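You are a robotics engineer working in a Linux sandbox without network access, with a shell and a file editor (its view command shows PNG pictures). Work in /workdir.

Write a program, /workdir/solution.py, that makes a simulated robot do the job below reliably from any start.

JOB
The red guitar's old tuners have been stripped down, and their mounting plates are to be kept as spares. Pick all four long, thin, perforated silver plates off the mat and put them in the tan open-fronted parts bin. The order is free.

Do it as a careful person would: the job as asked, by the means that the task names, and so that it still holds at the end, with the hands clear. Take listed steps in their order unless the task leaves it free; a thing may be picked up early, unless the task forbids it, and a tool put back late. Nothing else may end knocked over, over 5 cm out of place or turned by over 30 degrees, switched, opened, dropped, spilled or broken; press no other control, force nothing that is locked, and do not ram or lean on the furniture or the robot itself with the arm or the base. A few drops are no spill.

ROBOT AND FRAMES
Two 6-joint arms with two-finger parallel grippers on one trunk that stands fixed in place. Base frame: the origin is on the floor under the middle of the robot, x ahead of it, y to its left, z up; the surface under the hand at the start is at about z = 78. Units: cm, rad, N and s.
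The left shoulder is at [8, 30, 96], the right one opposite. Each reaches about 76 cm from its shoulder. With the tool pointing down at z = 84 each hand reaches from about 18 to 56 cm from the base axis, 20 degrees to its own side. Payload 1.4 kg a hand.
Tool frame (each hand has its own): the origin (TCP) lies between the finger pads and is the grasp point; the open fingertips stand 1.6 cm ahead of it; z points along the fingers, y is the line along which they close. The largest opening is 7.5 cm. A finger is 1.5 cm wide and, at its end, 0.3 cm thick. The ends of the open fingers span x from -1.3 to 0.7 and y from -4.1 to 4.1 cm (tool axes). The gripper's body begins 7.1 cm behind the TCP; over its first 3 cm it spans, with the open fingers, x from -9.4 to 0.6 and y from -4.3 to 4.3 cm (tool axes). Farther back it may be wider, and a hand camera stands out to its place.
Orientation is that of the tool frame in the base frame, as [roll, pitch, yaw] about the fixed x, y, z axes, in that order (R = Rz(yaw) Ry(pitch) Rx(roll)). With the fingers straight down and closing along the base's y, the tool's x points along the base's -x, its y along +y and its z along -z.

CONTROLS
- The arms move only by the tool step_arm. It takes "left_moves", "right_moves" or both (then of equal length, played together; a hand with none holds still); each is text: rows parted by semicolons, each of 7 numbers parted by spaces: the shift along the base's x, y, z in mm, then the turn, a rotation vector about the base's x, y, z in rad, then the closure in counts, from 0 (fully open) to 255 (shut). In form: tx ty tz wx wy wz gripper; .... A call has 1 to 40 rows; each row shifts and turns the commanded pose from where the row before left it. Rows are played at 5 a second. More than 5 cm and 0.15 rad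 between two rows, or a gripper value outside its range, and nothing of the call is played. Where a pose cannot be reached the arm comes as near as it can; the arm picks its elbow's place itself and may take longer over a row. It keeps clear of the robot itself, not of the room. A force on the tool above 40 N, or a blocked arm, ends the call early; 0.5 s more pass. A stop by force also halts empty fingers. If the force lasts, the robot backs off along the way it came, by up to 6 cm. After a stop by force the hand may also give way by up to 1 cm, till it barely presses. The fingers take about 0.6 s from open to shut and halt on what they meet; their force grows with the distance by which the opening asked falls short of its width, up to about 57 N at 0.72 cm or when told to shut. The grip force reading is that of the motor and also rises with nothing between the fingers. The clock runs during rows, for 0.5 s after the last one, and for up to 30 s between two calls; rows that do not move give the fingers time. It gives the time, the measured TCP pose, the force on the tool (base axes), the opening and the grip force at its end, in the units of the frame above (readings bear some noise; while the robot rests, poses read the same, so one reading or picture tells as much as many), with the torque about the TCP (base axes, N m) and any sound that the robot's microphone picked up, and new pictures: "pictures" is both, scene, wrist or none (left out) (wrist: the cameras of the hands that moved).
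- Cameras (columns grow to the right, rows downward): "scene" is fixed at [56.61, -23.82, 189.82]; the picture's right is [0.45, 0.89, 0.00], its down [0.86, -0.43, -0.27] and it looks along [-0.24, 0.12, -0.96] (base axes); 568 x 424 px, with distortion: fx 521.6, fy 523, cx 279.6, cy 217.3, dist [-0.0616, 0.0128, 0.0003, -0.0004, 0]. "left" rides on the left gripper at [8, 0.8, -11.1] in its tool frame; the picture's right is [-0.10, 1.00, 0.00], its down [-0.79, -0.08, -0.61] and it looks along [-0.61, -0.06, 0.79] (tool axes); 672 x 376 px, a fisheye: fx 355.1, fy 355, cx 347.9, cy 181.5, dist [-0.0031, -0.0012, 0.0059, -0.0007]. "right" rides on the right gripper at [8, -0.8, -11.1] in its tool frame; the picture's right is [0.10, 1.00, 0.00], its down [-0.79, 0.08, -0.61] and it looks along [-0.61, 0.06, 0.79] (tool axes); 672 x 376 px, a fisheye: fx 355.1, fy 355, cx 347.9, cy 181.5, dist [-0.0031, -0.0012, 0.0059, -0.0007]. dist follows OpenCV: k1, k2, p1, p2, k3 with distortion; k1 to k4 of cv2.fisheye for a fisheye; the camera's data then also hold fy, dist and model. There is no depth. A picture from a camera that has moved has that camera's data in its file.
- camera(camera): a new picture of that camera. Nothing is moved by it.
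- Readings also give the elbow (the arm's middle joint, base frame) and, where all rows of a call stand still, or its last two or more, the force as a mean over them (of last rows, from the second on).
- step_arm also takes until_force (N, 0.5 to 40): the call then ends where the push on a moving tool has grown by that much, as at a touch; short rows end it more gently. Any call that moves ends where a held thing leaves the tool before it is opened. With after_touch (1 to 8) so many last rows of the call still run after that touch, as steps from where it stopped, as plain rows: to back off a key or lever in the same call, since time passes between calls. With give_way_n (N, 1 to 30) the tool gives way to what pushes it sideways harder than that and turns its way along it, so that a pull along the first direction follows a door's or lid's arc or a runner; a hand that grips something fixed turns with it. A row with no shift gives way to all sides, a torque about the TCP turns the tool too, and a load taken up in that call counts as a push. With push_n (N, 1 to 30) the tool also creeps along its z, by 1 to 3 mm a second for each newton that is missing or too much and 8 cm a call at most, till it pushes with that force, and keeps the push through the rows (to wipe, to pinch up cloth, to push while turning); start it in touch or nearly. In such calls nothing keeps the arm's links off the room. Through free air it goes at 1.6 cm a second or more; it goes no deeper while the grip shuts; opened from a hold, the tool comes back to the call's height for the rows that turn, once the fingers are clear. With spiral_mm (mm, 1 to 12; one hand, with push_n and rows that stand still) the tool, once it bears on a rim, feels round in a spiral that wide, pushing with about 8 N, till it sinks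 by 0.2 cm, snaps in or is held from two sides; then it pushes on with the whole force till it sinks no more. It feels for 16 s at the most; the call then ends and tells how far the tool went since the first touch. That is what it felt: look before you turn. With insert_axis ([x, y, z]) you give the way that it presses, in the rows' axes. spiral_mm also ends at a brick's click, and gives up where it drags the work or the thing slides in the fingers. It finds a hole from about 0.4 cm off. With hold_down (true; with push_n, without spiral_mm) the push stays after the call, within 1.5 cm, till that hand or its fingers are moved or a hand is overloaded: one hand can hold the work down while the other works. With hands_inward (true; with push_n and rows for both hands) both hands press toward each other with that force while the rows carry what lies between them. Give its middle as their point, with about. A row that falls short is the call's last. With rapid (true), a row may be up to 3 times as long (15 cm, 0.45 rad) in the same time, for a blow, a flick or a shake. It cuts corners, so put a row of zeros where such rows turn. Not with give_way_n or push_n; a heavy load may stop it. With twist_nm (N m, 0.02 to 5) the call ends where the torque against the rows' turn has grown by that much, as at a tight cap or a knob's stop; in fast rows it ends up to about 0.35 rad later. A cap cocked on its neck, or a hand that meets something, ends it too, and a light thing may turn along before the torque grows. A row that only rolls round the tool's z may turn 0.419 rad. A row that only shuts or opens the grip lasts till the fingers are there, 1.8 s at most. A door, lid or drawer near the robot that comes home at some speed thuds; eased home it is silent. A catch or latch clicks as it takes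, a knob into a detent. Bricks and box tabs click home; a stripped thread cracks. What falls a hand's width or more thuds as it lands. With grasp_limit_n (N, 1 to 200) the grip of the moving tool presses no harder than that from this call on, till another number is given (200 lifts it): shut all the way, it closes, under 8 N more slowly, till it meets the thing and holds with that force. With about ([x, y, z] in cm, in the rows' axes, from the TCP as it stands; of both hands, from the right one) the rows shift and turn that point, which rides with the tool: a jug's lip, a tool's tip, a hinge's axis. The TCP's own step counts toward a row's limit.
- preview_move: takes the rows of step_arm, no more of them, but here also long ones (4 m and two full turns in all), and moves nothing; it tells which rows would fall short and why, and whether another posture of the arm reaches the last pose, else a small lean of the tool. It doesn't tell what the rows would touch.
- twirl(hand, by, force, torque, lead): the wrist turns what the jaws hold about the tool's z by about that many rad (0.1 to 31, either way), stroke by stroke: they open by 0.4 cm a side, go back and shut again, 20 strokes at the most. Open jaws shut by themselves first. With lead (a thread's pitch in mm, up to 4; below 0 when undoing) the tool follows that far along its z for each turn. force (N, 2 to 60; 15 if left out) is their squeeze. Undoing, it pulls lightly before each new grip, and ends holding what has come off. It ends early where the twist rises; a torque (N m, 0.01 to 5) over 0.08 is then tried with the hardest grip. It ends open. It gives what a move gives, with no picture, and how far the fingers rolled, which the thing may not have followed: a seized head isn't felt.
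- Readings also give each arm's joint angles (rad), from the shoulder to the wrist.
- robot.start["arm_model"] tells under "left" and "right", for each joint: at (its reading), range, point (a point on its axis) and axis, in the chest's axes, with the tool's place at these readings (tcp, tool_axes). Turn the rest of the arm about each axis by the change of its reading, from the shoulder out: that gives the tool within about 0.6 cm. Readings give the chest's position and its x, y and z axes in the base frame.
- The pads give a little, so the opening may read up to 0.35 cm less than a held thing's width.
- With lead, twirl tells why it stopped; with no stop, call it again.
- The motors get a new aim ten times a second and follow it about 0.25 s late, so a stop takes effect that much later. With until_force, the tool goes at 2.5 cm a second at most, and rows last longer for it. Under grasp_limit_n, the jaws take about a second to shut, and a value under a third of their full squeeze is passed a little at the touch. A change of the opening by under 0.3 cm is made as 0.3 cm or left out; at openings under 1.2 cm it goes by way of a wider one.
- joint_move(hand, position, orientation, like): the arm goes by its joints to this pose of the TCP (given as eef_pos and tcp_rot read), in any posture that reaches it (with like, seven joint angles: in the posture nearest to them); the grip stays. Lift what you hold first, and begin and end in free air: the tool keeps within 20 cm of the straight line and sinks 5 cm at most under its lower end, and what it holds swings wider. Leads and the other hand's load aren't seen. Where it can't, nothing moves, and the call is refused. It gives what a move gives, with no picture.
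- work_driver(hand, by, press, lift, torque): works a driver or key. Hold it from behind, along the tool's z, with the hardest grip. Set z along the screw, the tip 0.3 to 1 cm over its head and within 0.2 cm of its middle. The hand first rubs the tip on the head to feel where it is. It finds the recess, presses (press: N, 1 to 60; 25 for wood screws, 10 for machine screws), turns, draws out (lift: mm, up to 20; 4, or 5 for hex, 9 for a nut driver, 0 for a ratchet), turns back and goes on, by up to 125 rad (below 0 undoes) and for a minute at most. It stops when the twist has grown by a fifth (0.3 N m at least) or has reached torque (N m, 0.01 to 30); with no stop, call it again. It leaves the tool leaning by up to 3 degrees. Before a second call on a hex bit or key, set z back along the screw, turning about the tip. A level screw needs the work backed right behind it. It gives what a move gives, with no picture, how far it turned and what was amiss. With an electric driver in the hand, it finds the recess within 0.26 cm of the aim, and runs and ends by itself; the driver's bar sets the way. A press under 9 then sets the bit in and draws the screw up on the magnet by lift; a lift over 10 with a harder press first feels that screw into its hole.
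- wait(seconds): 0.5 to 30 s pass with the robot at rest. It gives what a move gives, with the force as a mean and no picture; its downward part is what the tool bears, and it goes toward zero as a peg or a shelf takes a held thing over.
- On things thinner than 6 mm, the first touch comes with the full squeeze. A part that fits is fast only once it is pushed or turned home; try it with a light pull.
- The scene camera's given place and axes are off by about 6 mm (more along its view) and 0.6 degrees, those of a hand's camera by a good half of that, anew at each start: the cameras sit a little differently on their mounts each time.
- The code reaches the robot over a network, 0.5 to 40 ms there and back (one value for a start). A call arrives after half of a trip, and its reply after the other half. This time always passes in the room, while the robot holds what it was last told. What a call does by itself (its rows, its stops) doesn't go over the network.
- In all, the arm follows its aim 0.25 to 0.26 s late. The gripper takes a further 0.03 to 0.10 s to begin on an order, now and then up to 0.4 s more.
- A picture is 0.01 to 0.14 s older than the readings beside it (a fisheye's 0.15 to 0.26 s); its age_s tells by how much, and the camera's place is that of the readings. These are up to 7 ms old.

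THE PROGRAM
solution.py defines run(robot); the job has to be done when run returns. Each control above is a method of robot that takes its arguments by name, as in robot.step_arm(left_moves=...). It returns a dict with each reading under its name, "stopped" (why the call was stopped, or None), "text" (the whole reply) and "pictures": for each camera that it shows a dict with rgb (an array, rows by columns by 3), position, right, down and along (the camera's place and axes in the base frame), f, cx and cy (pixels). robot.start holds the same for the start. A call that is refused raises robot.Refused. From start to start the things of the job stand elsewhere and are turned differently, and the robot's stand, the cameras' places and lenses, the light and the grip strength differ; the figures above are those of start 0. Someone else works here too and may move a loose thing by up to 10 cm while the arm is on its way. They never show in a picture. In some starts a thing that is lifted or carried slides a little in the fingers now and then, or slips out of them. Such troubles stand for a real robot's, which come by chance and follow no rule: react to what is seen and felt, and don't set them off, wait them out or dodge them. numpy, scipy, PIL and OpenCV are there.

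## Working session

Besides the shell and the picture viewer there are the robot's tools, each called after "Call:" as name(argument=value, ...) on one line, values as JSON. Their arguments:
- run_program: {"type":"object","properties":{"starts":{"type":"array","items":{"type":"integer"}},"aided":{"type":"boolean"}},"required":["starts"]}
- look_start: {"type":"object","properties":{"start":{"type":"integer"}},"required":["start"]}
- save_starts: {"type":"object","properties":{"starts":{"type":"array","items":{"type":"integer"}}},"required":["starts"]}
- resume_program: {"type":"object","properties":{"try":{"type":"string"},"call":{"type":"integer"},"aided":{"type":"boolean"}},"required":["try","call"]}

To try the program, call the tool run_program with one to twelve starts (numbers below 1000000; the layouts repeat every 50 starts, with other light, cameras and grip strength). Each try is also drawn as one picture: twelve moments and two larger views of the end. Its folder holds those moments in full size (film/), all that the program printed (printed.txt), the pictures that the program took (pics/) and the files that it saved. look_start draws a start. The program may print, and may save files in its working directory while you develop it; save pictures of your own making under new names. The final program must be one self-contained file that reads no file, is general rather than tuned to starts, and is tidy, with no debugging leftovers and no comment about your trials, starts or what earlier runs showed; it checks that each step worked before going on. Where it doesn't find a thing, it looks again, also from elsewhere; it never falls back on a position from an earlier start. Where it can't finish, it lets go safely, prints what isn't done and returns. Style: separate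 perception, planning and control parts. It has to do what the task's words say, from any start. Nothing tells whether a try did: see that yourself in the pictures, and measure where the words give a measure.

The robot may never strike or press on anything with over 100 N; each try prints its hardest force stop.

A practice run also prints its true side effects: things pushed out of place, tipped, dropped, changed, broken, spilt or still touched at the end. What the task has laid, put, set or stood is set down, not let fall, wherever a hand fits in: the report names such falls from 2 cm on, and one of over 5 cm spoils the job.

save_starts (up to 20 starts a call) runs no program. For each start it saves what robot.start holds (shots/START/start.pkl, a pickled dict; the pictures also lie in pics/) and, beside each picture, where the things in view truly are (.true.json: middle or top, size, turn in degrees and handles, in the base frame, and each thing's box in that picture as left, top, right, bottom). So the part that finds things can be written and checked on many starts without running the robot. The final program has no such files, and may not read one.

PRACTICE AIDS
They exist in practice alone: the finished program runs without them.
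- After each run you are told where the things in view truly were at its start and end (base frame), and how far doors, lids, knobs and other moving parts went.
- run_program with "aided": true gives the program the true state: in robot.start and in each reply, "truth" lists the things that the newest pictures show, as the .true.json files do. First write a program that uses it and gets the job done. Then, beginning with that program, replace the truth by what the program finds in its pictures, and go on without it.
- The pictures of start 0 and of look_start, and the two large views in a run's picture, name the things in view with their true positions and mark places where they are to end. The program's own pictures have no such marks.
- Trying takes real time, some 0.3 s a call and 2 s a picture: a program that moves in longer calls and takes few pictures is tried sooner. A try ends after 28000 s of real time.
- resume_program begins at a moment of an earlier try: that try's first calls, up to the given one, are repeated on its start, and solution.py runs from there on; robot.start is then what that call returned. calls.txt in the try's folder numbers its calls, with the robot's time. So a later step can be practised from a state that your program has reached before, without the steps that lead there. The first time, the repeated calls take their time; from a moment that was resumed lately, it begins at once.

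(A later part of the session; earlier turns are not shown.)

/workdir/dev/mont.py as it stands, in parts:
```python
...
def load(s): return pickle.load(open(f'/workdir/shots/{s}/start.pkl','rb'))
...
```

View /workdir/dev/a.png

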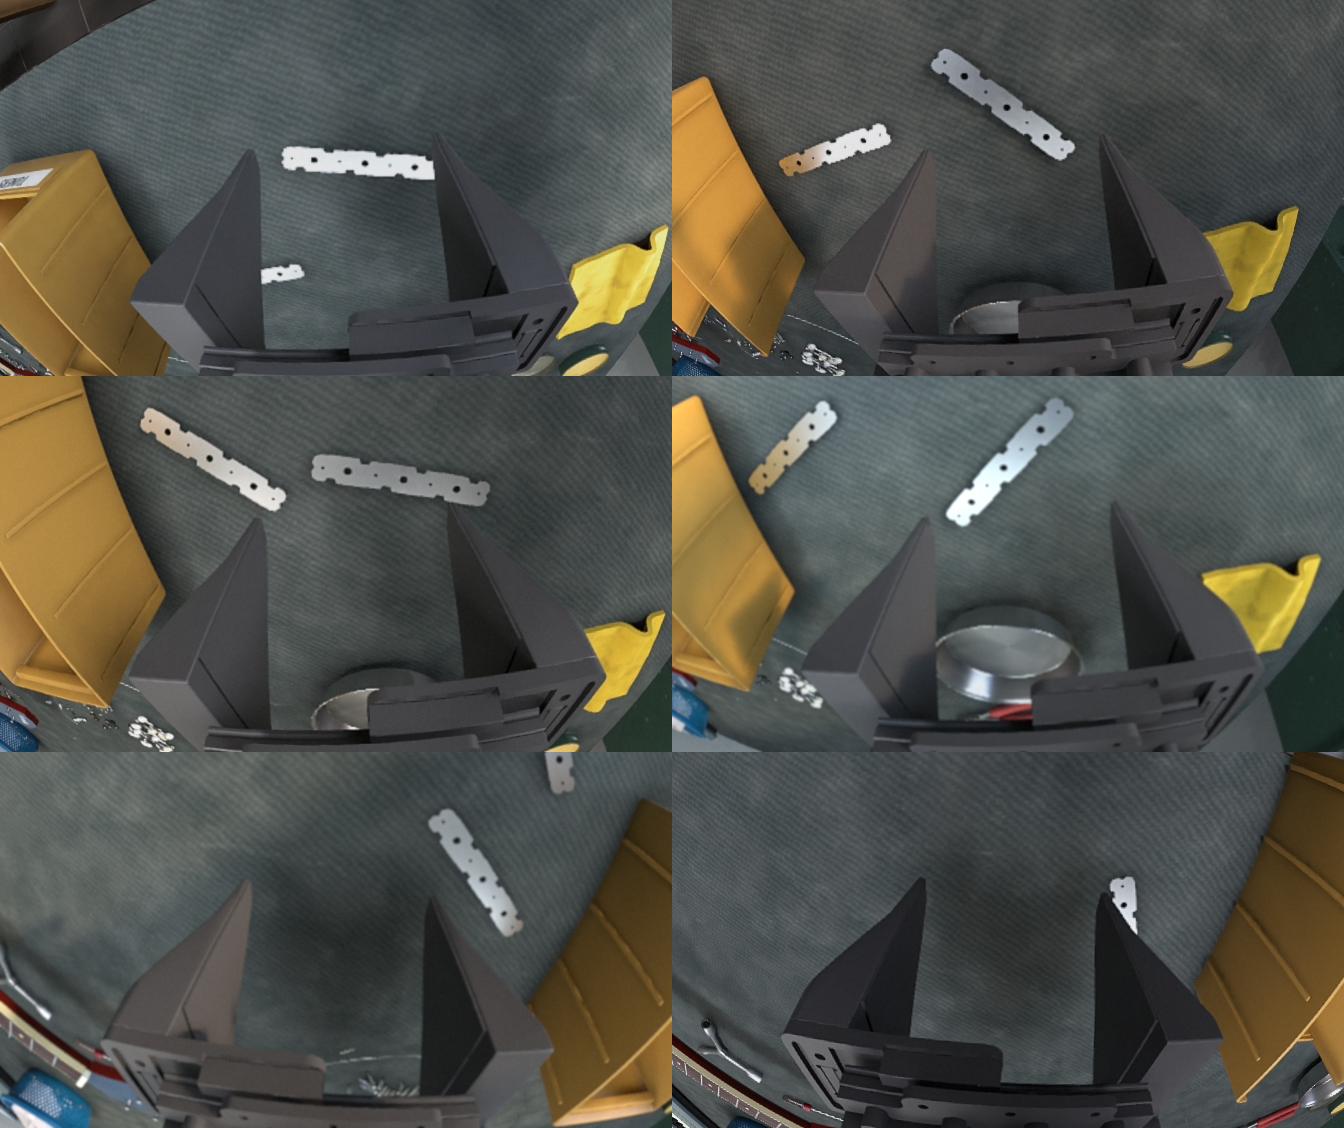

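View /workdir/dev/b.png

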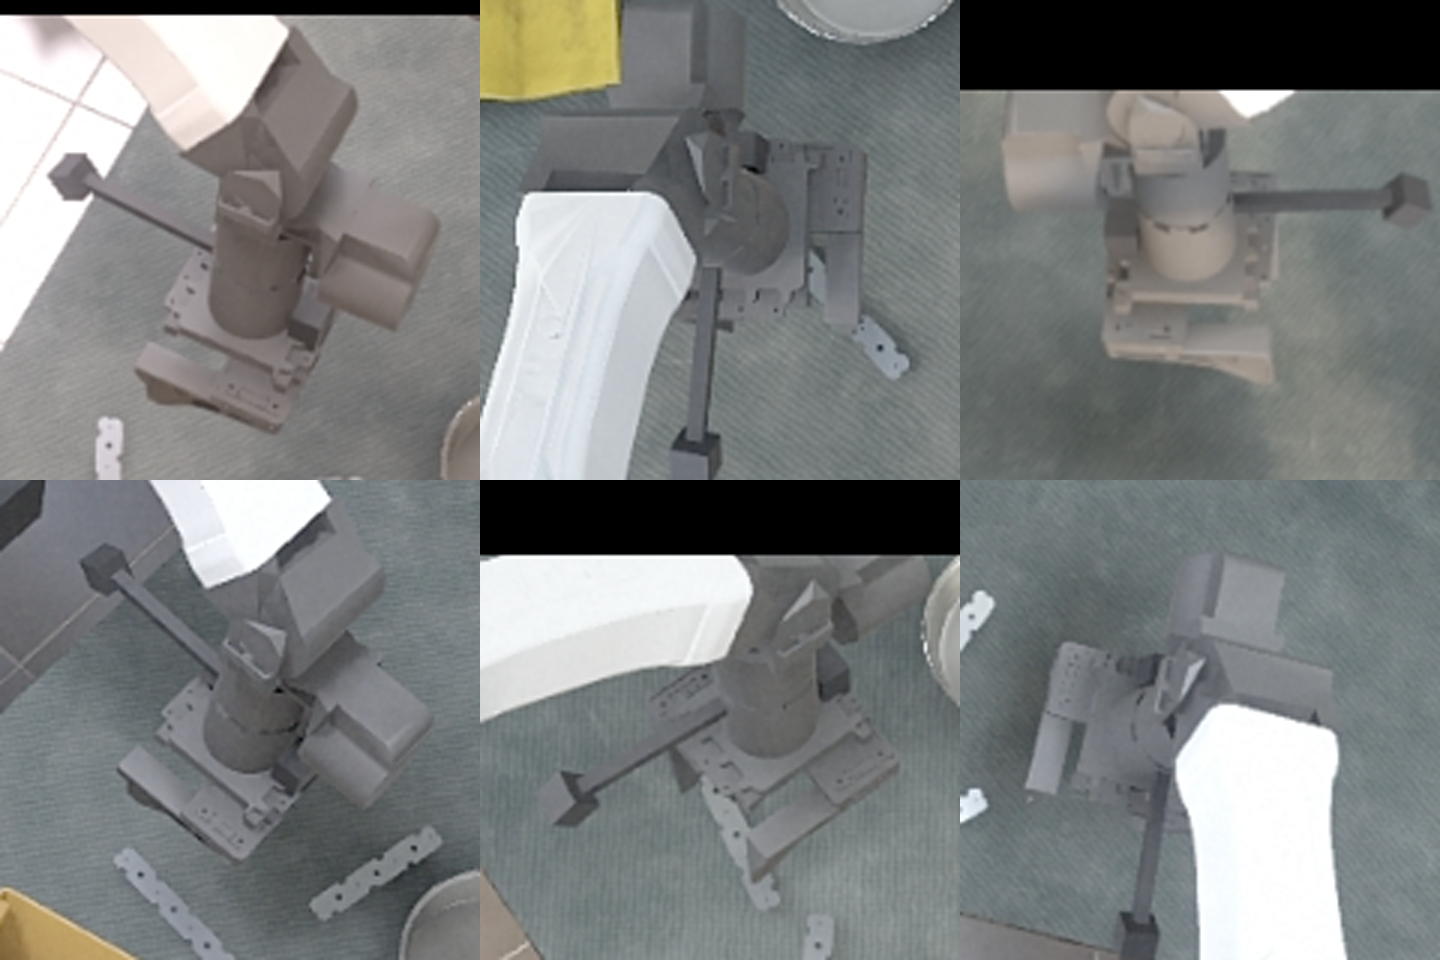

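```bash
cd /workdir; python3 - <<'E'
import json,collections,glob
c=collections.Counter()
for f in glob.glob('shots/*/pics/*.true.json'):
    for x in json.load(open(f))['things']: c[x['name']]+=1
print(c)
E
cat > dev/lib.py <<'E'
import numpy as np, cv2, pickle, json
from scipy.spatial.transform import Rotation as Rot
DOWN=np.diag([-1.,1,-1])
def Rz(a): return Rot.from_euler('z',a).as_matrix()
def Ry(a): return Rot.from_euler('y',a).as_matrix()
def Rx(a): return Rot.from_euler('x',a).as_matrix()
def pose(r,h): return np.array(r[h+'_eef_pos'],float), Rot.from_euler('xyz',r[h+'_tcp_rot']).as_matrix()
class Arm:
    def __init__(s,robot,h):
        s.robot=robot; s.h=h; s.p,s.R=pose(robot.start,h); s.g=0; s.last=robot.start
    def rows(s,p,R,g=None,step=4.0,astep=0.13,n=None):
        g=s.g if g is None else g
        d=np.array(p,float)-s.p; w=Rot.from_matrix(R@s.R.T).as_rotvec()
        n=n or max(1,int(np.ceil(max(np.linalg.norm(d)/step,np.linalg.norm(w)/astep))))
        s.p=np.array(p,float); s.R=R; s.g=g
        return [' '.join('%.4f'%v for v in [*(d*10/n),*(w/n)])+' %d'%g]*n
    def go(s,p=None,R=None,g=None,step=4.0,hold=0,n=None,**kw):
        p=s.p if p is None else p; R=s.R if R is None else R
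        rows=s.rows(p,R,g,step,n=n)
        rows+=['0 0 0 0 0 0 %d'%s.g]*hold
        r=s.robot.step_arm(**{s.h+'_moves':';'.join(rows)},**kw)
        s.last=r; s.show(r); return r
    def show(s,r):
        p,R=pose(r,s.h)
        print(s.h,'t',r['t'],'cmd',np.round(s.p,2),'err',np.round(p-s.p,2),'rot',np.round(np.degrees(Rot.from_matrix(R@s.R.T).as_rotvec()),1),'F',r[s.h+'_ft_force'],'w',r[s.h+'_gripper_width'],r[s.h+'_finger_force'],r['stopped'])
E
cat > dev/exp1.py <<'E'
def run(robot):
    L=Arm(robot,'left'); Rr=Arm(robot,'right')
    log=[]
    r=L.go([35,35,105]); print(r['text'])
    Rr.go([35,-35,105])
    log.append(robot.camera(camera='scene')); print(log[-1]['text'], log[-1].keys())
    print(robot.preview_move(left_moves='300 0 -200 0 0 0 0')['text'])
    # left hand horizontal below the scene camera
    R=Rz(-0.6)@Ry(-np.pi/2)@DOWN
    for g in (0,136,194):
        L.go([48,2,125],R,g,hold=3); log.append(robot.camera(camera='scene'))
    R2=R@Rz(np.pi/2)
    for g in (194,0):
        L.go([48,2,125],R2,g,hold=3); log.append(robot.camera(camera='scene'))
    R2=R@Rz(-np.pi/2)
    L.go([48,2,125],R,194);
    L.go([48,2,125],R2,194,hold=3); log.append(robot.camera(camera='scene'))
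    pickle.dump(log,open('log.pkl','wb'))
E
cat dev/lib.py dev/exp1.py > solution.py
```

```text
Counter({'tuner plate': 240, 'stock tuner': 222, 'stock tuner key': 219, 'parts bin': 60, 'steel parts dish': 57, 'red guitar low E-string tuning key': 57, 'red guitar A-string tuning key': 48, 'low E tuner': 12, 'polishing cloth': 12, 'loose string post': 9, 'tuner washer': 9, 'red guitar D-string tuning key': 6, 'low E string post': 3, 'A string post': 3, 'A tuner': 3})
```

Call:
run_program(starts=[5], aided=true)

```text
start 5: the program ran to its end; ended at 23 s after 17 calls; force stops 0; side effects: none; picture: runs/002_start5/film.png
truly, at the start (base frame, cm): tuner plate middle [50.6, -18.1, 78.2], turned 81.0 degrees; parts bin middle [44.8, -2.9, 84.2], turned 89.0 degrees; tuner plate middle [42.6, -17.8, 78.2], turned -90.0 degrees; tuner plate middle [41.6, 29.3, 78.2], turned -137.0 degrees; tuner plate middle [43.1, 14.5, 78.2], turned 98.0 degrees; stock tuner key middle [41.2, -6.5, 79.6], turned to 0.0 degrees (shut 0.0, open 360.0); stock tuner key middle [37.7, -6.3, 79.6], turned to 0.0 degrees (shut 0.0, open 360.0); stock tuner middle [41.0, -4.2, 79.5], turned -36.0 degrees; stock tuner middle [36.8, -4.2, 79.5], turned -18.0 degrees; steel parts dish middle [66.0, 27.0, 80.1], turned -90.0 degrees; stock tuner middle [36.9, 1.3, 79.5], turned -9.0 degrees; stock tuner middle [41.1, 1.2, 79.5], turned -27.0 degrees; stock tuner key middle [41.7, -1.0, 79.6], turned to 0.0 degrees (shut 0.0, open 360.0); stock tuner key middle [38.2, -0.7, 79.6], turned to 0.0 degrees (shut 0.0, open 360.0); red guitar low E-string tuning key middle [69.3, -46.4, 85.0], turned to 0.0 degrees (shut 0.0, open 360.0); red guitar A-string tuning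 key middle [71.5, -43.3, 84.5], turned to 0.0 degrees (shut 0.0, open 360.0)
truly, at the end (base frame, cm): tuner plate middle [50.6, -18.1, 78.2], turned 81.0 degrees; parts bin middle [44.8, -2.9, 84.2], turned 89.0 degrees; tuner plate middle [42.6, -17.8, 78.2], turned -90.0 degrees; tuner plate middle [41.6, 29.3, 78.2], turned -137.0 degrees; tuner plate middle [43.1, 14.5, 78.2], turned 98.0 degrees; stock tuner key middle [37.7, -6.3, 79.6], turned to 0.0 degrees (shut 0.0, open 360.0); stock tuner key middle [41.2, -6.5, 79.6], turned to 0.0 degrees (shut 0.0, open 360.0); stock tuner middle [36.8, -4.2, 79.5], turned -18.0 degrees; stock tuner middle [41.0, -4.2, 79.5], turned -36.0 degrees; red guitar low E-string tuning key middle [69.3, -46.4, 85.0], turned to 0.0 degrees (shut 0.0, open 360.0); stock tuner key middle [38.2, -0.7, 79.6], turned to 0.0 degrees (shut 0.0, open 360.0); stock tuner key middle [41.7, -1.0, 79.6], turned to 0.0 degrees (shut 0.0, open 360.0); red guitar A-string tuning key middle [71.5, -43.3, 84.5], turned to 0.0 degrees (shut 0.0, open 360.0); low E string post middle [72.1, -47.2, 86.7], turned to -0.0 degrees (shut 0.0, open 360.0); low E tuner middle [71.6, -47.6, 85.0], turned to -0.0 degrees (shut -1.0, open 1.0); stock tuner middle [36.9, 1.3, 79.5], turned -9.0 degrees
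truly, parts that move: stock tuner key turns from 0 (shut) to 360 (open) degrees: 0 at the start, 0 to 0 on the way, 0 at the end; stock tuner key turns from 0 (shut) to 360 (open) degrees: 0 at the start, 0 to 0 on the way, 0 at the end; stock tuner key turns from 0 (shut) to 360 (open) degrees: 0 at the start, 0 to 0 on the way, 0 at the end; stock tuner key turns from 0 (shut) to 360 (open) degrees: 0 at the start, 0 to 0 on the way, 0 at the end; red guitar low E-string tuning key turns from 0 (shut) to 360 (open) degrees: 0 at the start, 0 to 0 on the way, 0 at the end; red guitar A-string tuning key turns from 0 (shut) to 360 (open) degrees: 0 at the start, 0 to 0 on the way, 0 at the end; red guitar D-string tuning key turns from 0 (shut) to 360 (open) degrees: 0 at the start, 0 to 0 on the way, 0 at the end; low E string post turns from 0 (shut) to 360 (open) degrees: -0 at the start, -0 to -0 on the way, -0 at the end
left t 1.6 cmd [ 35.  35. 105.] err [ 0.72 -0.94 -2.98] rot [0.1 0.8 0.2] F [0.4, -0.2, -2.5] w 7.5 0.0 None
t: 1.6
left_eef_pos: [35.72, 34.06, 102.02]
left_tcp_rot: [3.135, -0.009, 3.14]
left_ft_force: [0.4, -0.2, -2.5]
left_ft_torque: [0.05, -0.04, 0.05]
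left_gripper_width: 7.5
left_finger_force: 0.0
left_joint angles: [-0.113, 0.3, 0.0, 1.321, 1.529, 1.578, -0.117]
left_elbow: [15.72, 31.1, 121.2]
left hand out of reach, approached as far as the arm can: row 5 (row 5: joint 4 at its end (1 is at the shoulder); short by 2.5 cm and 0.0 rad)
right_eef_pos: [39.68, -30.09, 88.47]
right_tcp_rot: [3.137, 0.0, -3.14]
right_ft_force: [0.1, 0.4, 0.3]
right_ft_torque: [0.0, -0.01, 0.01]
right_gripper_width: 7.5
right_finger_force: 0.1
right_joint angles: [-0.005, 0.466, 0.0, 1.63, 1.045, 1.566, -0.005]
right_elbow: [19.9, -30.08, 119.6]
left joints allow a turn about the tool's z of: [1.92, -2.269]
chest position: [-0.0, 0.0, 96.01]
chest axes: [[1.0, 0.0, 0.0], [0.0, 1.0, 0.0], [0.0, 0.0, 1.0]]
right t 3.1 cmd [ 35. -35. 105.] err [ 0.73  0.65 -3.16] rot [ 0.1  0.9 -0.2] F [-0.5, 0.2, -1.2] w 7.5 0.1 None
taken dict_keys(['stopped', 'text', 'taken', 'truth', 'pictures'])
left hand would fall short: row 1 (row 1: joint 4 at its end (1 is at the shoulder); short by 19.2 cm and 0.0 rad; no clear posture reaches the last pose from here)
left t 6.9 cmd [ 48.   2. 125.] err [ 0.69 -0.55 -1.95] rot [-0.7 -0.1  0.5] F [-0.4, 0.6, 1.9] w 7.5 0.0 None
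left t 8.5 cmd [ 48.   2. 125.] err [ 0.66 -0.59 -1.95] rot [-0.5 -0.1  0.2] F [-0.8, 1.5, 0.4] w 3.5 0.0 None
left t 10.1 cmd [ 48.   2. 125.] err [ 0.67 -0.58 -1.97] rot [-0.6 -0.2  0.3] F [-1.7, 1.1, 0.2] w 1.79 0.0 None
left t 13.8 cmd [ 48.   2. 125.] err [ 0.87 -0.7  -2.37] rot [-0.4  0.5 -0.1] F [1.1, -0.8, 1.2] w 1.79 0.0 None
left t 15.6 cmd [ 48.   2. 125.] err [ 0.87 -0.7  -2.42] rot [-0.1  0.2 -0.1] F [0.1, -0.2, -0.6] w 7.5 0.0 None
left t 18.8 cmd [ 48.   2. 125.] err [ 0.6  -0.81 -2.38] rot [ 0.  -0.3  0.1] F [0.2, -0.1, -0.3] w 1.78 0.1 None
left t 22.5 cmd [ 48.   2. 125.] err [ 0.65 -0.9  -2.36] rot [0.6 0.2 0.5] F [0.9, -0.7, 2.4] w 1.78 0.0 None
```

```bash
cd /workdir; ls -R runs/002_start5 | head -50; cat runs/002_start5/calls.txt | cut -c1-200; python3 - <<'E'
import pickle,cv2,numpy as np
log=pickle.load(open('runs/002_start5/log.pkl','rb'))
ims=[l['pictures']['scene']['rgb'][:,:,::-1] for l in log[1:]]
ims=[cv2.resize((255*(i[0:300,130:430]/255.)**0.6).astype(np.uint8),None,fx=2,fy=2,interpolation=cv2.INTER_CUBIC) for i in ims]
cv2.imwrite('dev/a.png',np.vstack([np.hstack(ims[:3]),np.hstack(ims[3:])]))
print(log[0]['truth'])
E
```

```text
runs/002_start5:
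calls.txt
film
film.png
log.pkl
pics
printed.txt
solution.py

runs/002_start5/film:
00_0s.png
01_3s.png
02_7s.png
03_7s.png
04_9s.png
05_10s.png
06_14s.png
07_16s.png
08_23s.png
09_23s.png
10_23s.png
11_23s.png

runs/002_start5/pics:
000_left.json
000_left.png
000_right.json
000_right.png
000_scene.json
000_scene.png
003_scene.json
003_scene.png
006_scene.json
006_scene.png
008_scene.json
008_scene.png
010_scene.json
010_scene.png
012_scene.json
012_scene.png
014_scene.json
014_scene.png
018_scene.json
018_scene.png
1 1.6 s step_arm
2 3.1 s step_arm
3 3.1 s camera
4 3.2 s preview_move
5 6.9 s step_arm
6 6.9 s camera
7 8.5 s step_arm
8 8.5 s camera
9 10.1 s step_arm
10 10.1 s camera
11 13.8 s step_arm
12 13.9 s camera
13 15.6 s step_arm
14 15.6 s camera
15 18.8 s step_arm
16 22.5 s step_arm
17 22.5 s camera
[{'name': 'tuner plate', 'centre': [50.6, -18.1, 78.2], 'size': [11.8, 1.8, 0.4], 'yaw': 81.0, 'tilt': 0, 'foot_top_z': [78.0, 78.4]}, {'name': 'parts bin', 'centre': [44.8, -2.9, 84.2], 'size': [15.0, 23.5, 12.5], 'yaw': 89.0, 'tilt': 0, 'foot_top_z': [78.0, 90.5], 'handles': [[56.2, -3.1, 84.5]]}, {'name': 'tuner plate', 'centre': [42.6, -17.8, 78.2], 'size': [11.8, 1.8, 0.4], 'yaw': -90.0, 'tilt': 0, 'foot_top_z': [78.0, 78.4]}, {'name': 'tuner plate', 'centre': [41.6, 29.3, 78.2], 'size': [11.8, 1.8, 0.4], 'yaw': -137.0, 'tilt': 0, 'foot_top_z': [78.0, 78.4]}, {'name': 'tuner plate', 'centre': [43.1, 14.5, 78.2], 'size': [11.8, 1.8, 0.4], 'yaw': 98.0, 'tilt': 0, 'foot_top_z': [78.0, 78.4]}, {'name': 'stock tuner key', 'centre': [37.7, -6.3, 79.6], 'handles': [[37.7, -6.5, 79.7]], 'moves': 'turns', 'axis': [0.08, -0.98, 0.19], 'pivot': [37.6, -5.3, 79.4], 'now': 0.0, 'shut_open': [0.0, 360.0]}, {'name': 'stock tuner key', 'centre': [41.2, -6.5, 79.6], 'handles': [[41.2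, -6.7, 79.7]], 'moves': 'turns', 'axis': [-0.23, -0.95, 0.19], 'pivot': [41.5, -5.5, 79.4], 'now': 0.0, 'shut_open': [0.0, 360.0]}, {'name': 'stock tuner', 'centre': [36.8, -4.2, 79.5], 'size': [2.2, 2.2, 2.2], 'yaw': -18.0, 'tilt': 114, 'foot_top_z': [77.9, 81.2]}, {'name': 'stock tuner', 'centre': [41.0, -4.2, 79.5], 'size': [2.2, 2.2, 2.2], 'yaw': -36.0, 'tilt': 114, 'foot_top_z': [77.9, 81.2]}, {'name': 'steel parts dish', 'centre': [66.0, 27.0, 80.1], 'size': [15.0, 14.6, 4.2], 'yaw': -90.0, 'tilt': 0, 'foot_top_z': [78.0, 82.2]}, {'name': 'stock tuner', 'centre': [36.9, 1.3, 79.5], 'size': [2.2, 2.2, 2.2], 'yaw': -9.0, 'tilt': 114, 'foot_top_z': [77.9, 81.2]}, {'name': 'red guitar low E-string tuning key', 'centre': [69.3, -46.4, 85.0], 'handles': [[69.1, -46.2, 85.0]], 'moves': 'turns', 'axis': [-0.79, 0.61, 0.0], 'pivot': [70.1, -47.0, 85.0], 'now': 0.0, 'shut_open': [0.0, 360.0]}, {'name': 'stock tuner', 'centre': [41.1, 1.2, 79.5], 'size': [2.2, 2.2, 2.2], 'yaw': -27.0, 'tilt': 114, 'foot_top_z': [77.9, 81.2]}, {'name': 'stock tuner key', 'centre': [38.2, -0.7, 79.6], 'handles': [[38.2, -0.9, 79.7]], 'moves': 'turns', 'axis': [0.23, -0.95, 0.19], 'pivot': [37.9, 0.3, 79.4], 'now': 0.0, 'shut_open': [0.0, 360.0]}, {'name': 'stock tuner key', 'centre': [41.7, -1.0, 79.6], 'handles': [[41.7, -1.2, 79.7]], 'moves': 'turns', 'axis': [-0.08, -0.98, 0.19], 'pivot': [41.8, 0.0, 79.4], 'now': 0.0, 'shut_open': [0.0, 360.0]}, {'name': 'red guitar A-string tuning key', 'centre': [71.5, -43.3, 84.5], 'handles': [[71.3, -43.2, 84.5]], 'moves': 'turns', 'axis': [-0.79, 0.61, 0.0], 'pivot': [72.4, -44.0, 84.5], 'now': 0.0, 'shut_open': [0.0, 360.0]}]
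```

View /workdir/dev/a.png

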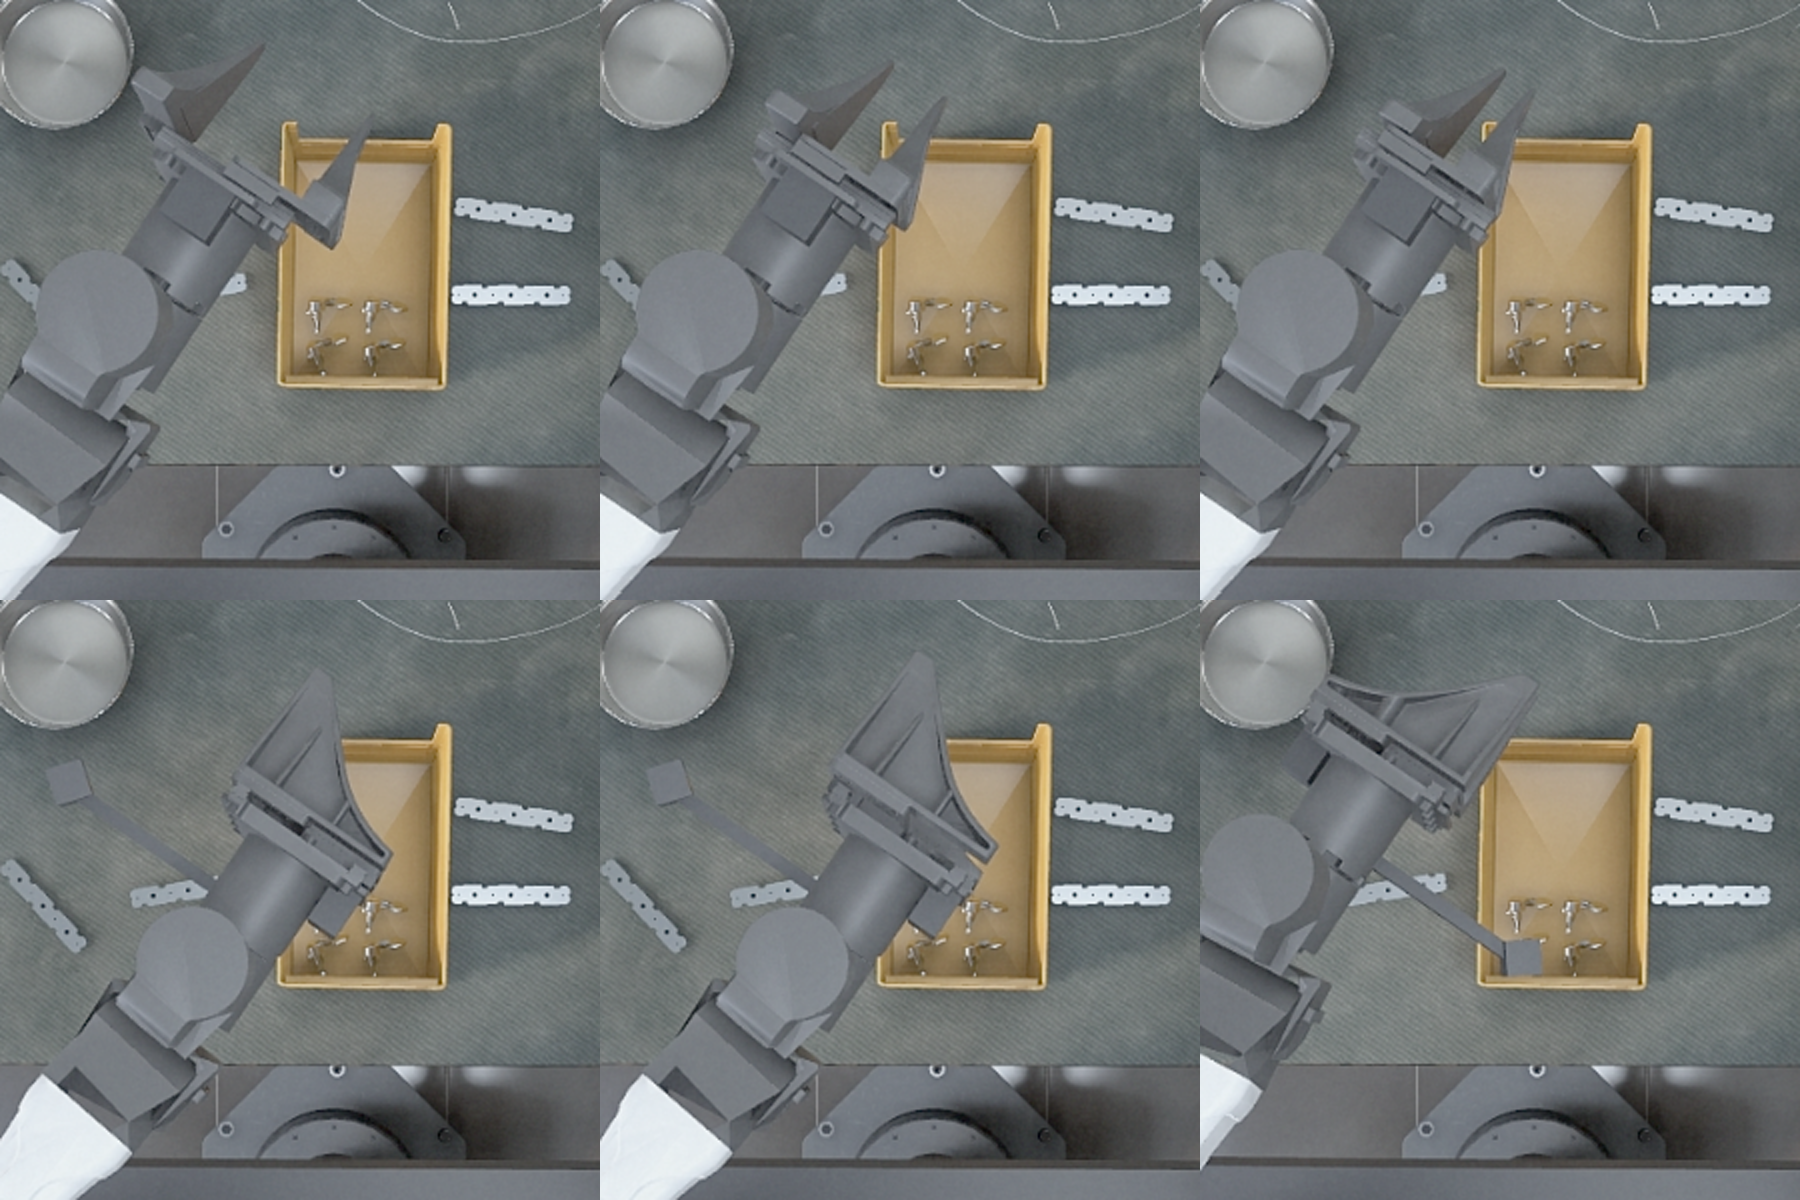

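View /workdir/runs/002_start5/film.png

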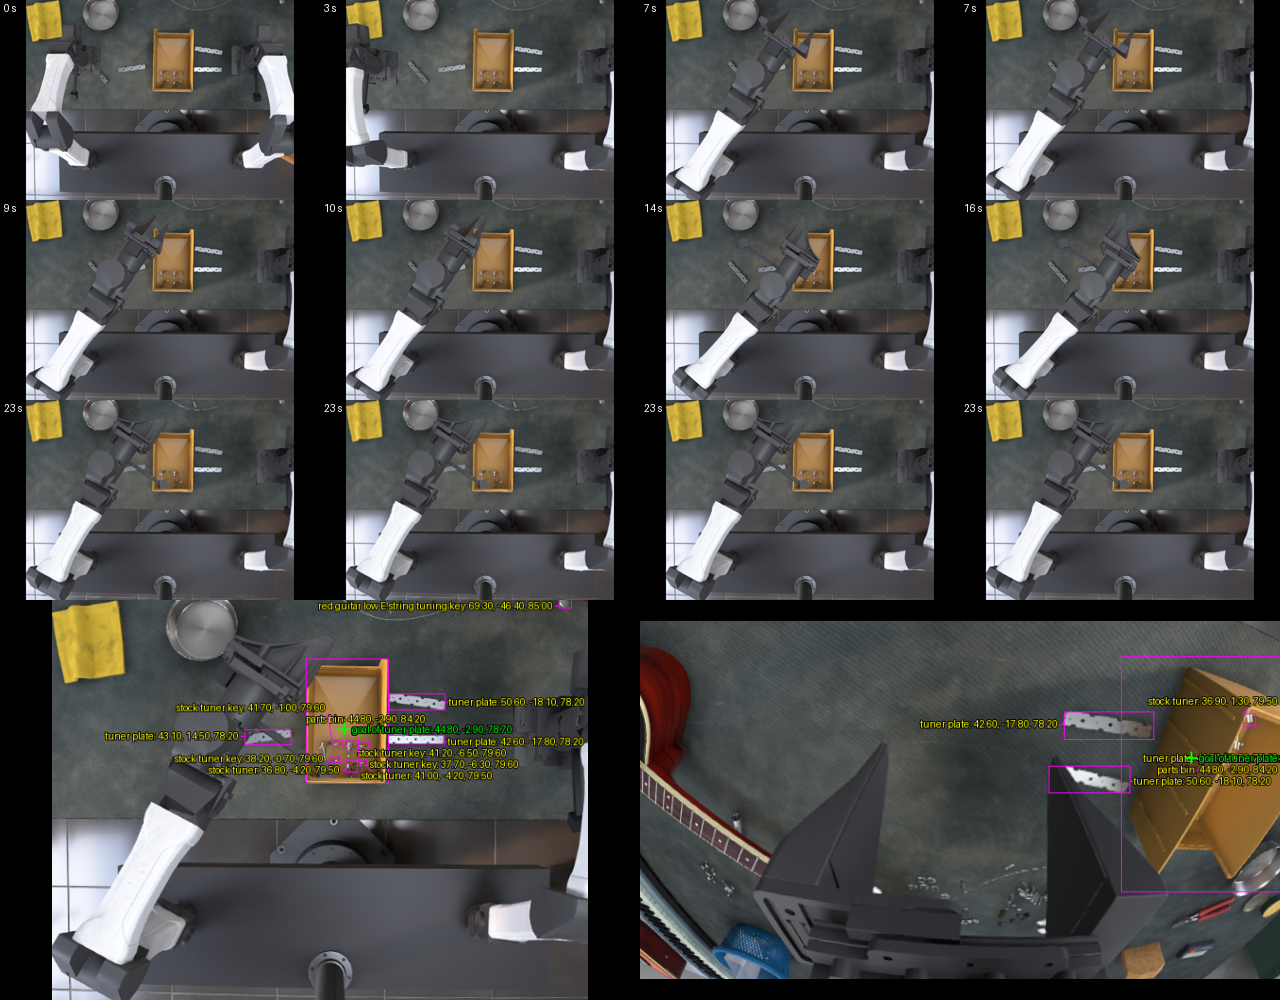

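```bash
cd /workdir
cat >> dev/lib.py <<'E'

class Kin:
    """closed-form kinematics"""
    def __init__(s,start,h):
        m=start['arm_model'][h]; o=np.array(start['chest position'],float)
        s.at=np.array(m['at']); s.rng=np.array(m['range']); s.P=np.array(m['point'])+o; s.A=np.array(m['axis'],float)
        s.tcp=np.array(m['tcp'])+o; s.R0=np.array(m['tool_axes']).T
        u,_,v=np.linalg.svd(s.R0); s.R0=u@v
    def fk(s,q):
        R=np.eye(3); t=np.zeros(3)
        for i in (0,1,3,4,5,6):
            a=s.A[i]/np.linalg.norm(s.A[i]); Ri=Rot.from_rotvec(a*(q[i]-s.at[i])).as_matrix()
            t=R@(s.P[i]-Ri@s.P[i])+t; R=R@Ri
        return R@s.tcp+t, R@s.R0
E
python3 - <<'E'
import sys; sys.path.insert(0,'dev')
from lib import *
np.set_printoptions(precision=3,suppress=True)
for st in (0,3,7):
  d=pickle.load(open(f'shots/{st}/start.pkl','rb'))
  for h in ('left','right'):
    k=Kin(d,h)
    print(st,h,k.rng.tolist() if st==0 else '')
    q=np.array([0,0,0,0,0,np.pi/2,0.])
    # points at the zero pose
    R=np.eye(3); t=np.zeros(3)
    for i in (0,1,3,4,5,6):
        print('  ',i,R@k.P[i]+t,R@k.A[i])
        a=k.A[i]/np.linalg.norm(k.A[i]); Ri=Rot.from_rotvec(a*(q[i]-k.at[i])).as_matrix()
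        t=R@(k.P[i]-Ri@k.P[i])+t; R=R@Ri
    print('  tcp',k.fk(q)[0],k.fk(q)[1].ravel())
E
```

```text
0 left [[-2.58309, 3.01942], [-1.53589, 2.05949], [0.0, 0.0], [0.03491, 3.05433], [-1.53589, 1.53589], [0.03491, 3.10669], [-2.05949, 2.05949]]
   0 [ 6.01 30.   91.91] [ 0.  0. -1.]
   1 [ 8.01  30.001 96.   ] [0. 1. 0.]
   3 [  8.01   29.995 122.395] [ 0.  1. -0.]
   4 [  2.009  30.001 146.893] [ 0.  1. -0.]
   5 [ -1.947  30.002 154.292] [-1.  0.  0.]
   6 [  2.009  29.998 157.824] [-0. -0. -1.]
  tcp [  6.406  29.998 170.922] [ 1. -0.  0.  0.  1.  0. -0. -0.  1.]
0 right [[-2.58309, 3.01942], [-1.53589, 2.05949], [0.0, 0.0], [0.03491, 3.05433], [-1.53589, 1.53589], [0.03491, 3.10669], [-2.05949, 2.05949]]
   0 [  6.01 -30.    91.91] [0. 0. 1.]
   1 [  8.005 -29.997  96.   ] [0. 1. 0.]
   3 [  8.009 -30.001 122.399] [0. 1. 0.]
   4 [  2.007 -30.001 146.899] [ 0.  1. -0.]
   5 [ -1.939 -30.004 154.294] [1. 0. 0.]
   6 [  2.007 -29.995 157.83 ] [0. 0. 1.]
  tcp [  6.41  -29.998 170.927] [ 1.  0.  0. -0.  1. -0. -0.  0.  1.]
3 left 
   0 [ 6.01 30.   91.89] [ 0.  0. -1.]
   1 [ 8.01  30.002 95.98 ] [0. 1. 0.]
   3 [  8.011  29.999 122.379] [0. 1. 0.]
   4 [  2.011  30.001 146.878] [0. 1. 0.]
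   5 [ -1.936  30.004 154.282] [-1.  0.  0.]
   6 [  2.013  29.999 157.809] [-0.  0. -1.]
  tcp [  6.411  30.001 170.912] [ 1.  0.  0. -0.  1. -0. -0.  0.  1.]
3 right 
   0 [  6.01 -30.    91.89] [0. 0. 1.]
   1 [  8.01  -29.996  95.98 ] [-0.  1.  0.]
   3 [  8.01  -29.994 122.379] [-0.  1.  0.]
   4 [  2.011 -29.998 146.876] [-0.  1.  0.]
   5 [ -1.937 -30.    154.273] [1. 0. 0.]
   6 [  2.008 -30.002 157.807] [-0. -0.  1.]
  tcp [  6.409 -29.997 170.91 ] [ 1. -0. -0.  0.  1. -0.  0.  0.  1.]
7 left 
   0 [ 6.02 30.   91.88] [ 0.  0. -1.]
   1 [ 8.02  29.995 95.97 ] [0. 1. 0.]
   3 [  8.026  29.999 122.369] [ 0.  1. -0.]
   4 [  2.028  29.997 146.867] [0. 1. 0.]
   5 [ -1.921  29.998 154.263] [-1.  0.  0.]
   6 [  2.034  30.    157.797] [-0. -0. -1.]
  tcp [  6.43   30.002 170.899] [ 1.  0.  0. -0.  1.  0. -0. -0.  1.]
7 right 
   0 [  6.02 -30.    91.88] [0. 0. 1.]
   1 [  8.02  -29.999  95.97 ] [0. 1. 0.]
   3 [  8.02  -29.994 122.374] [0. 1. 0.]
   4 [  2.022 -30.    146.876] [0. 1. 0.]
   5 [ -1.924 -29.998 154.278] [ 1. -0.  0.]
   6 [  2.029 -29.996 157.806] [-0. -0.  1.]
  tcp [  6.421 -30.002 170.906] [ 1.  0. -0. -0.  1. -0.  0.  0.  1.]
```

```bash
cd /workdir; cat >> dev/lib.py <<'E'

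def ik(h,p,R):
    sg=1 if h=='right' else -1
    W=p-R@np.array([4.4,0,16.63])-np.array([6,-30*sg,96.])
    az=np.arctan2(W[1],W[0]); Q=Rz(-az)@R
    b=-np.arcsin(Q[1,2]); ph=np.arctan2(Q[0,2],Q[2,2])%(2*np.pi); c=np.arctan2(Q[1,0],Q[1,1])
    r=np.hypot(W[0],W[1])-2-7.4*np.sin(ph); z=W[2]-7.4*np.cos(ph)
    L1,L2,al=26.4,25.224,-0.2402
    ce=(r*r+z*z-L1*L1-L2*L2)/(2*L1*L2)
    if abs(ce)>1: return None
    e=np.arccos(ce); q2=np.arctan2(r,z)-np.arctan2(L2*np.sin(e),L1+L2*ce); q3=e-al
    q=np.array([az*sg,q2,0,q3,ph-q2-q3,np.pi/2+b*sg,c*sg])
    ok=q[4]<1.5 and q[3]>0.55 and abs(q[6])<2.0
    return q if ok else None
def camR(pic): 
    R=np.array([pic['right'],pic['down'],pic['along']]).T
    u,_,v=np.linalg.svd(R); return u@v
def project(pic,P,R=None,c=None):
    R=camR(pic) if R is None else R; c=np.array(pic['position']) if c is None else c
    X=(np.asarray(P,float)-c)@R; k=pic['dist']
    if pic['model']=='fisheye':
        r=np.hypot(X[...,0],X[...,1])+1e-12; t=np.arctan2(r,X[...,2]); t2=t*t
        d=t*(1+t2*(k[0]+t2*(k[1]+t2*(k[2]+t2*k[3]))))/r; x=X[...,0]*d; y=X[...,1]*d
    else:
        a=X[...,0]/X[...,2]; b=X[...,1]/X[...,2]; r2=a*a+b*b; d=1+r2*(k[0]+r2*(k[1]+r2*k[4]))
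        x=a*d+2*k[2]*a*b+k[3]*(r2+2*a*a); y=b*d+k[2]*(r2+2*b*b)+2*k[3]*a*b
    return np.stack([pic['f']*x+pic['cx'],pic['fy']*y+pic['cy']],-1)
def sample(im,uv): return cv2.remap(im,uv[...,0].astype(np.float32),uv[...,1].astype(np.float32),cv2.INTER_CUBIC)
def load(s): return pickle.load(open(f'/workdir/shots/{s}/start.pkl','rb'))
def truth(s,c='scene'): return json.load(open(f'/workdir/shots/{s}/pics/000_{c}.true.json'))['things']
E
cat > dev/exp2.py <<'E'
def run(robot):
    A={h:Arm(robot,h) for h in ('left','right')}
    log=[]
    for h,sg in (('left',1),('right',-1)):
        a=A[h]; a.go([36,30*sg,97])
    log.append(('scene',robot.camera(camera='scene'),None))
    for h,sg in (('left',1),('right',-1)):
        a=A[h]
        for p,yaw,pitch in [((40,26,96),-60,20),((42,20,90),-90,45),((42,22,86),-90,65),((44,18,97),-70,30),((44,8,99),-40,25),((42,0,99),0,25),((34,0,99),0,10),((26,0,97),-10,10),((36,18,98),-30,10),((36,18,88),-30,10),((36,18,84),0,0),((36,18,84),-90,0),((36,20,84),60,0),((36,30,97),0,0)]:
            p=np.array([p[0],p[1]*sg-3,p[2]],float); R=Rz(np.radians(yaw*sg))@Ry(-np.radians(pitch))@DOWN
            q=ik(h,p,R)
            if q is None: print('skip',p); continue
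            r=a.go(p,R,hold=3,pictures='both'); log.append((h,r,(p,R)))
            print('   ',np.round(q-np.array(r[h+'_joint angles']),3))
    pickle.dump(log,open('log.pkl','wb'))
E
cat dev/lib.py dev/exp2.py > solution.py
python3 - <<'E'
import sys; sys.path.insert(0,'dev')
from lib import *
out=[]
for s,c in [(12,'left'),(5,'left'),(14,'left'),(14,'right'),(11,'left'),(19,'left')]:
    pic=load(s)['pictures'][c]
    pl=[t for t in truth(s,c) if t['name']=='tuner plate']
    t=min(pl,key=lambda t:np.linalg.norm(np.array(t['centre'])-pic['position']))
    u,v=np.meshgrid(np.arange(-10,10,.025),np.arange(-4,4,.025))
    a=np.radians(t['yaw']); P=np.stack([t['centre'][0]+u*np.cos(a)+v*np.sin(a),t['centre'][1]+u*np.sin(a)-v*np.cos(a),u*0+78.4],-1)
    im=sample(pic['rgb'],project(pic,P))[:,:,::-1].copy()
    cv2.rectangle(im,(400-236,160-36),(400+236,160+36),(0,255,0),1); out.append(im)
cv2.imwrite('dev/a.png',np.vstack([np.hstack(out[i:i+2]) for i in (0,2,4)]))
E
```

```text
(no output)
```

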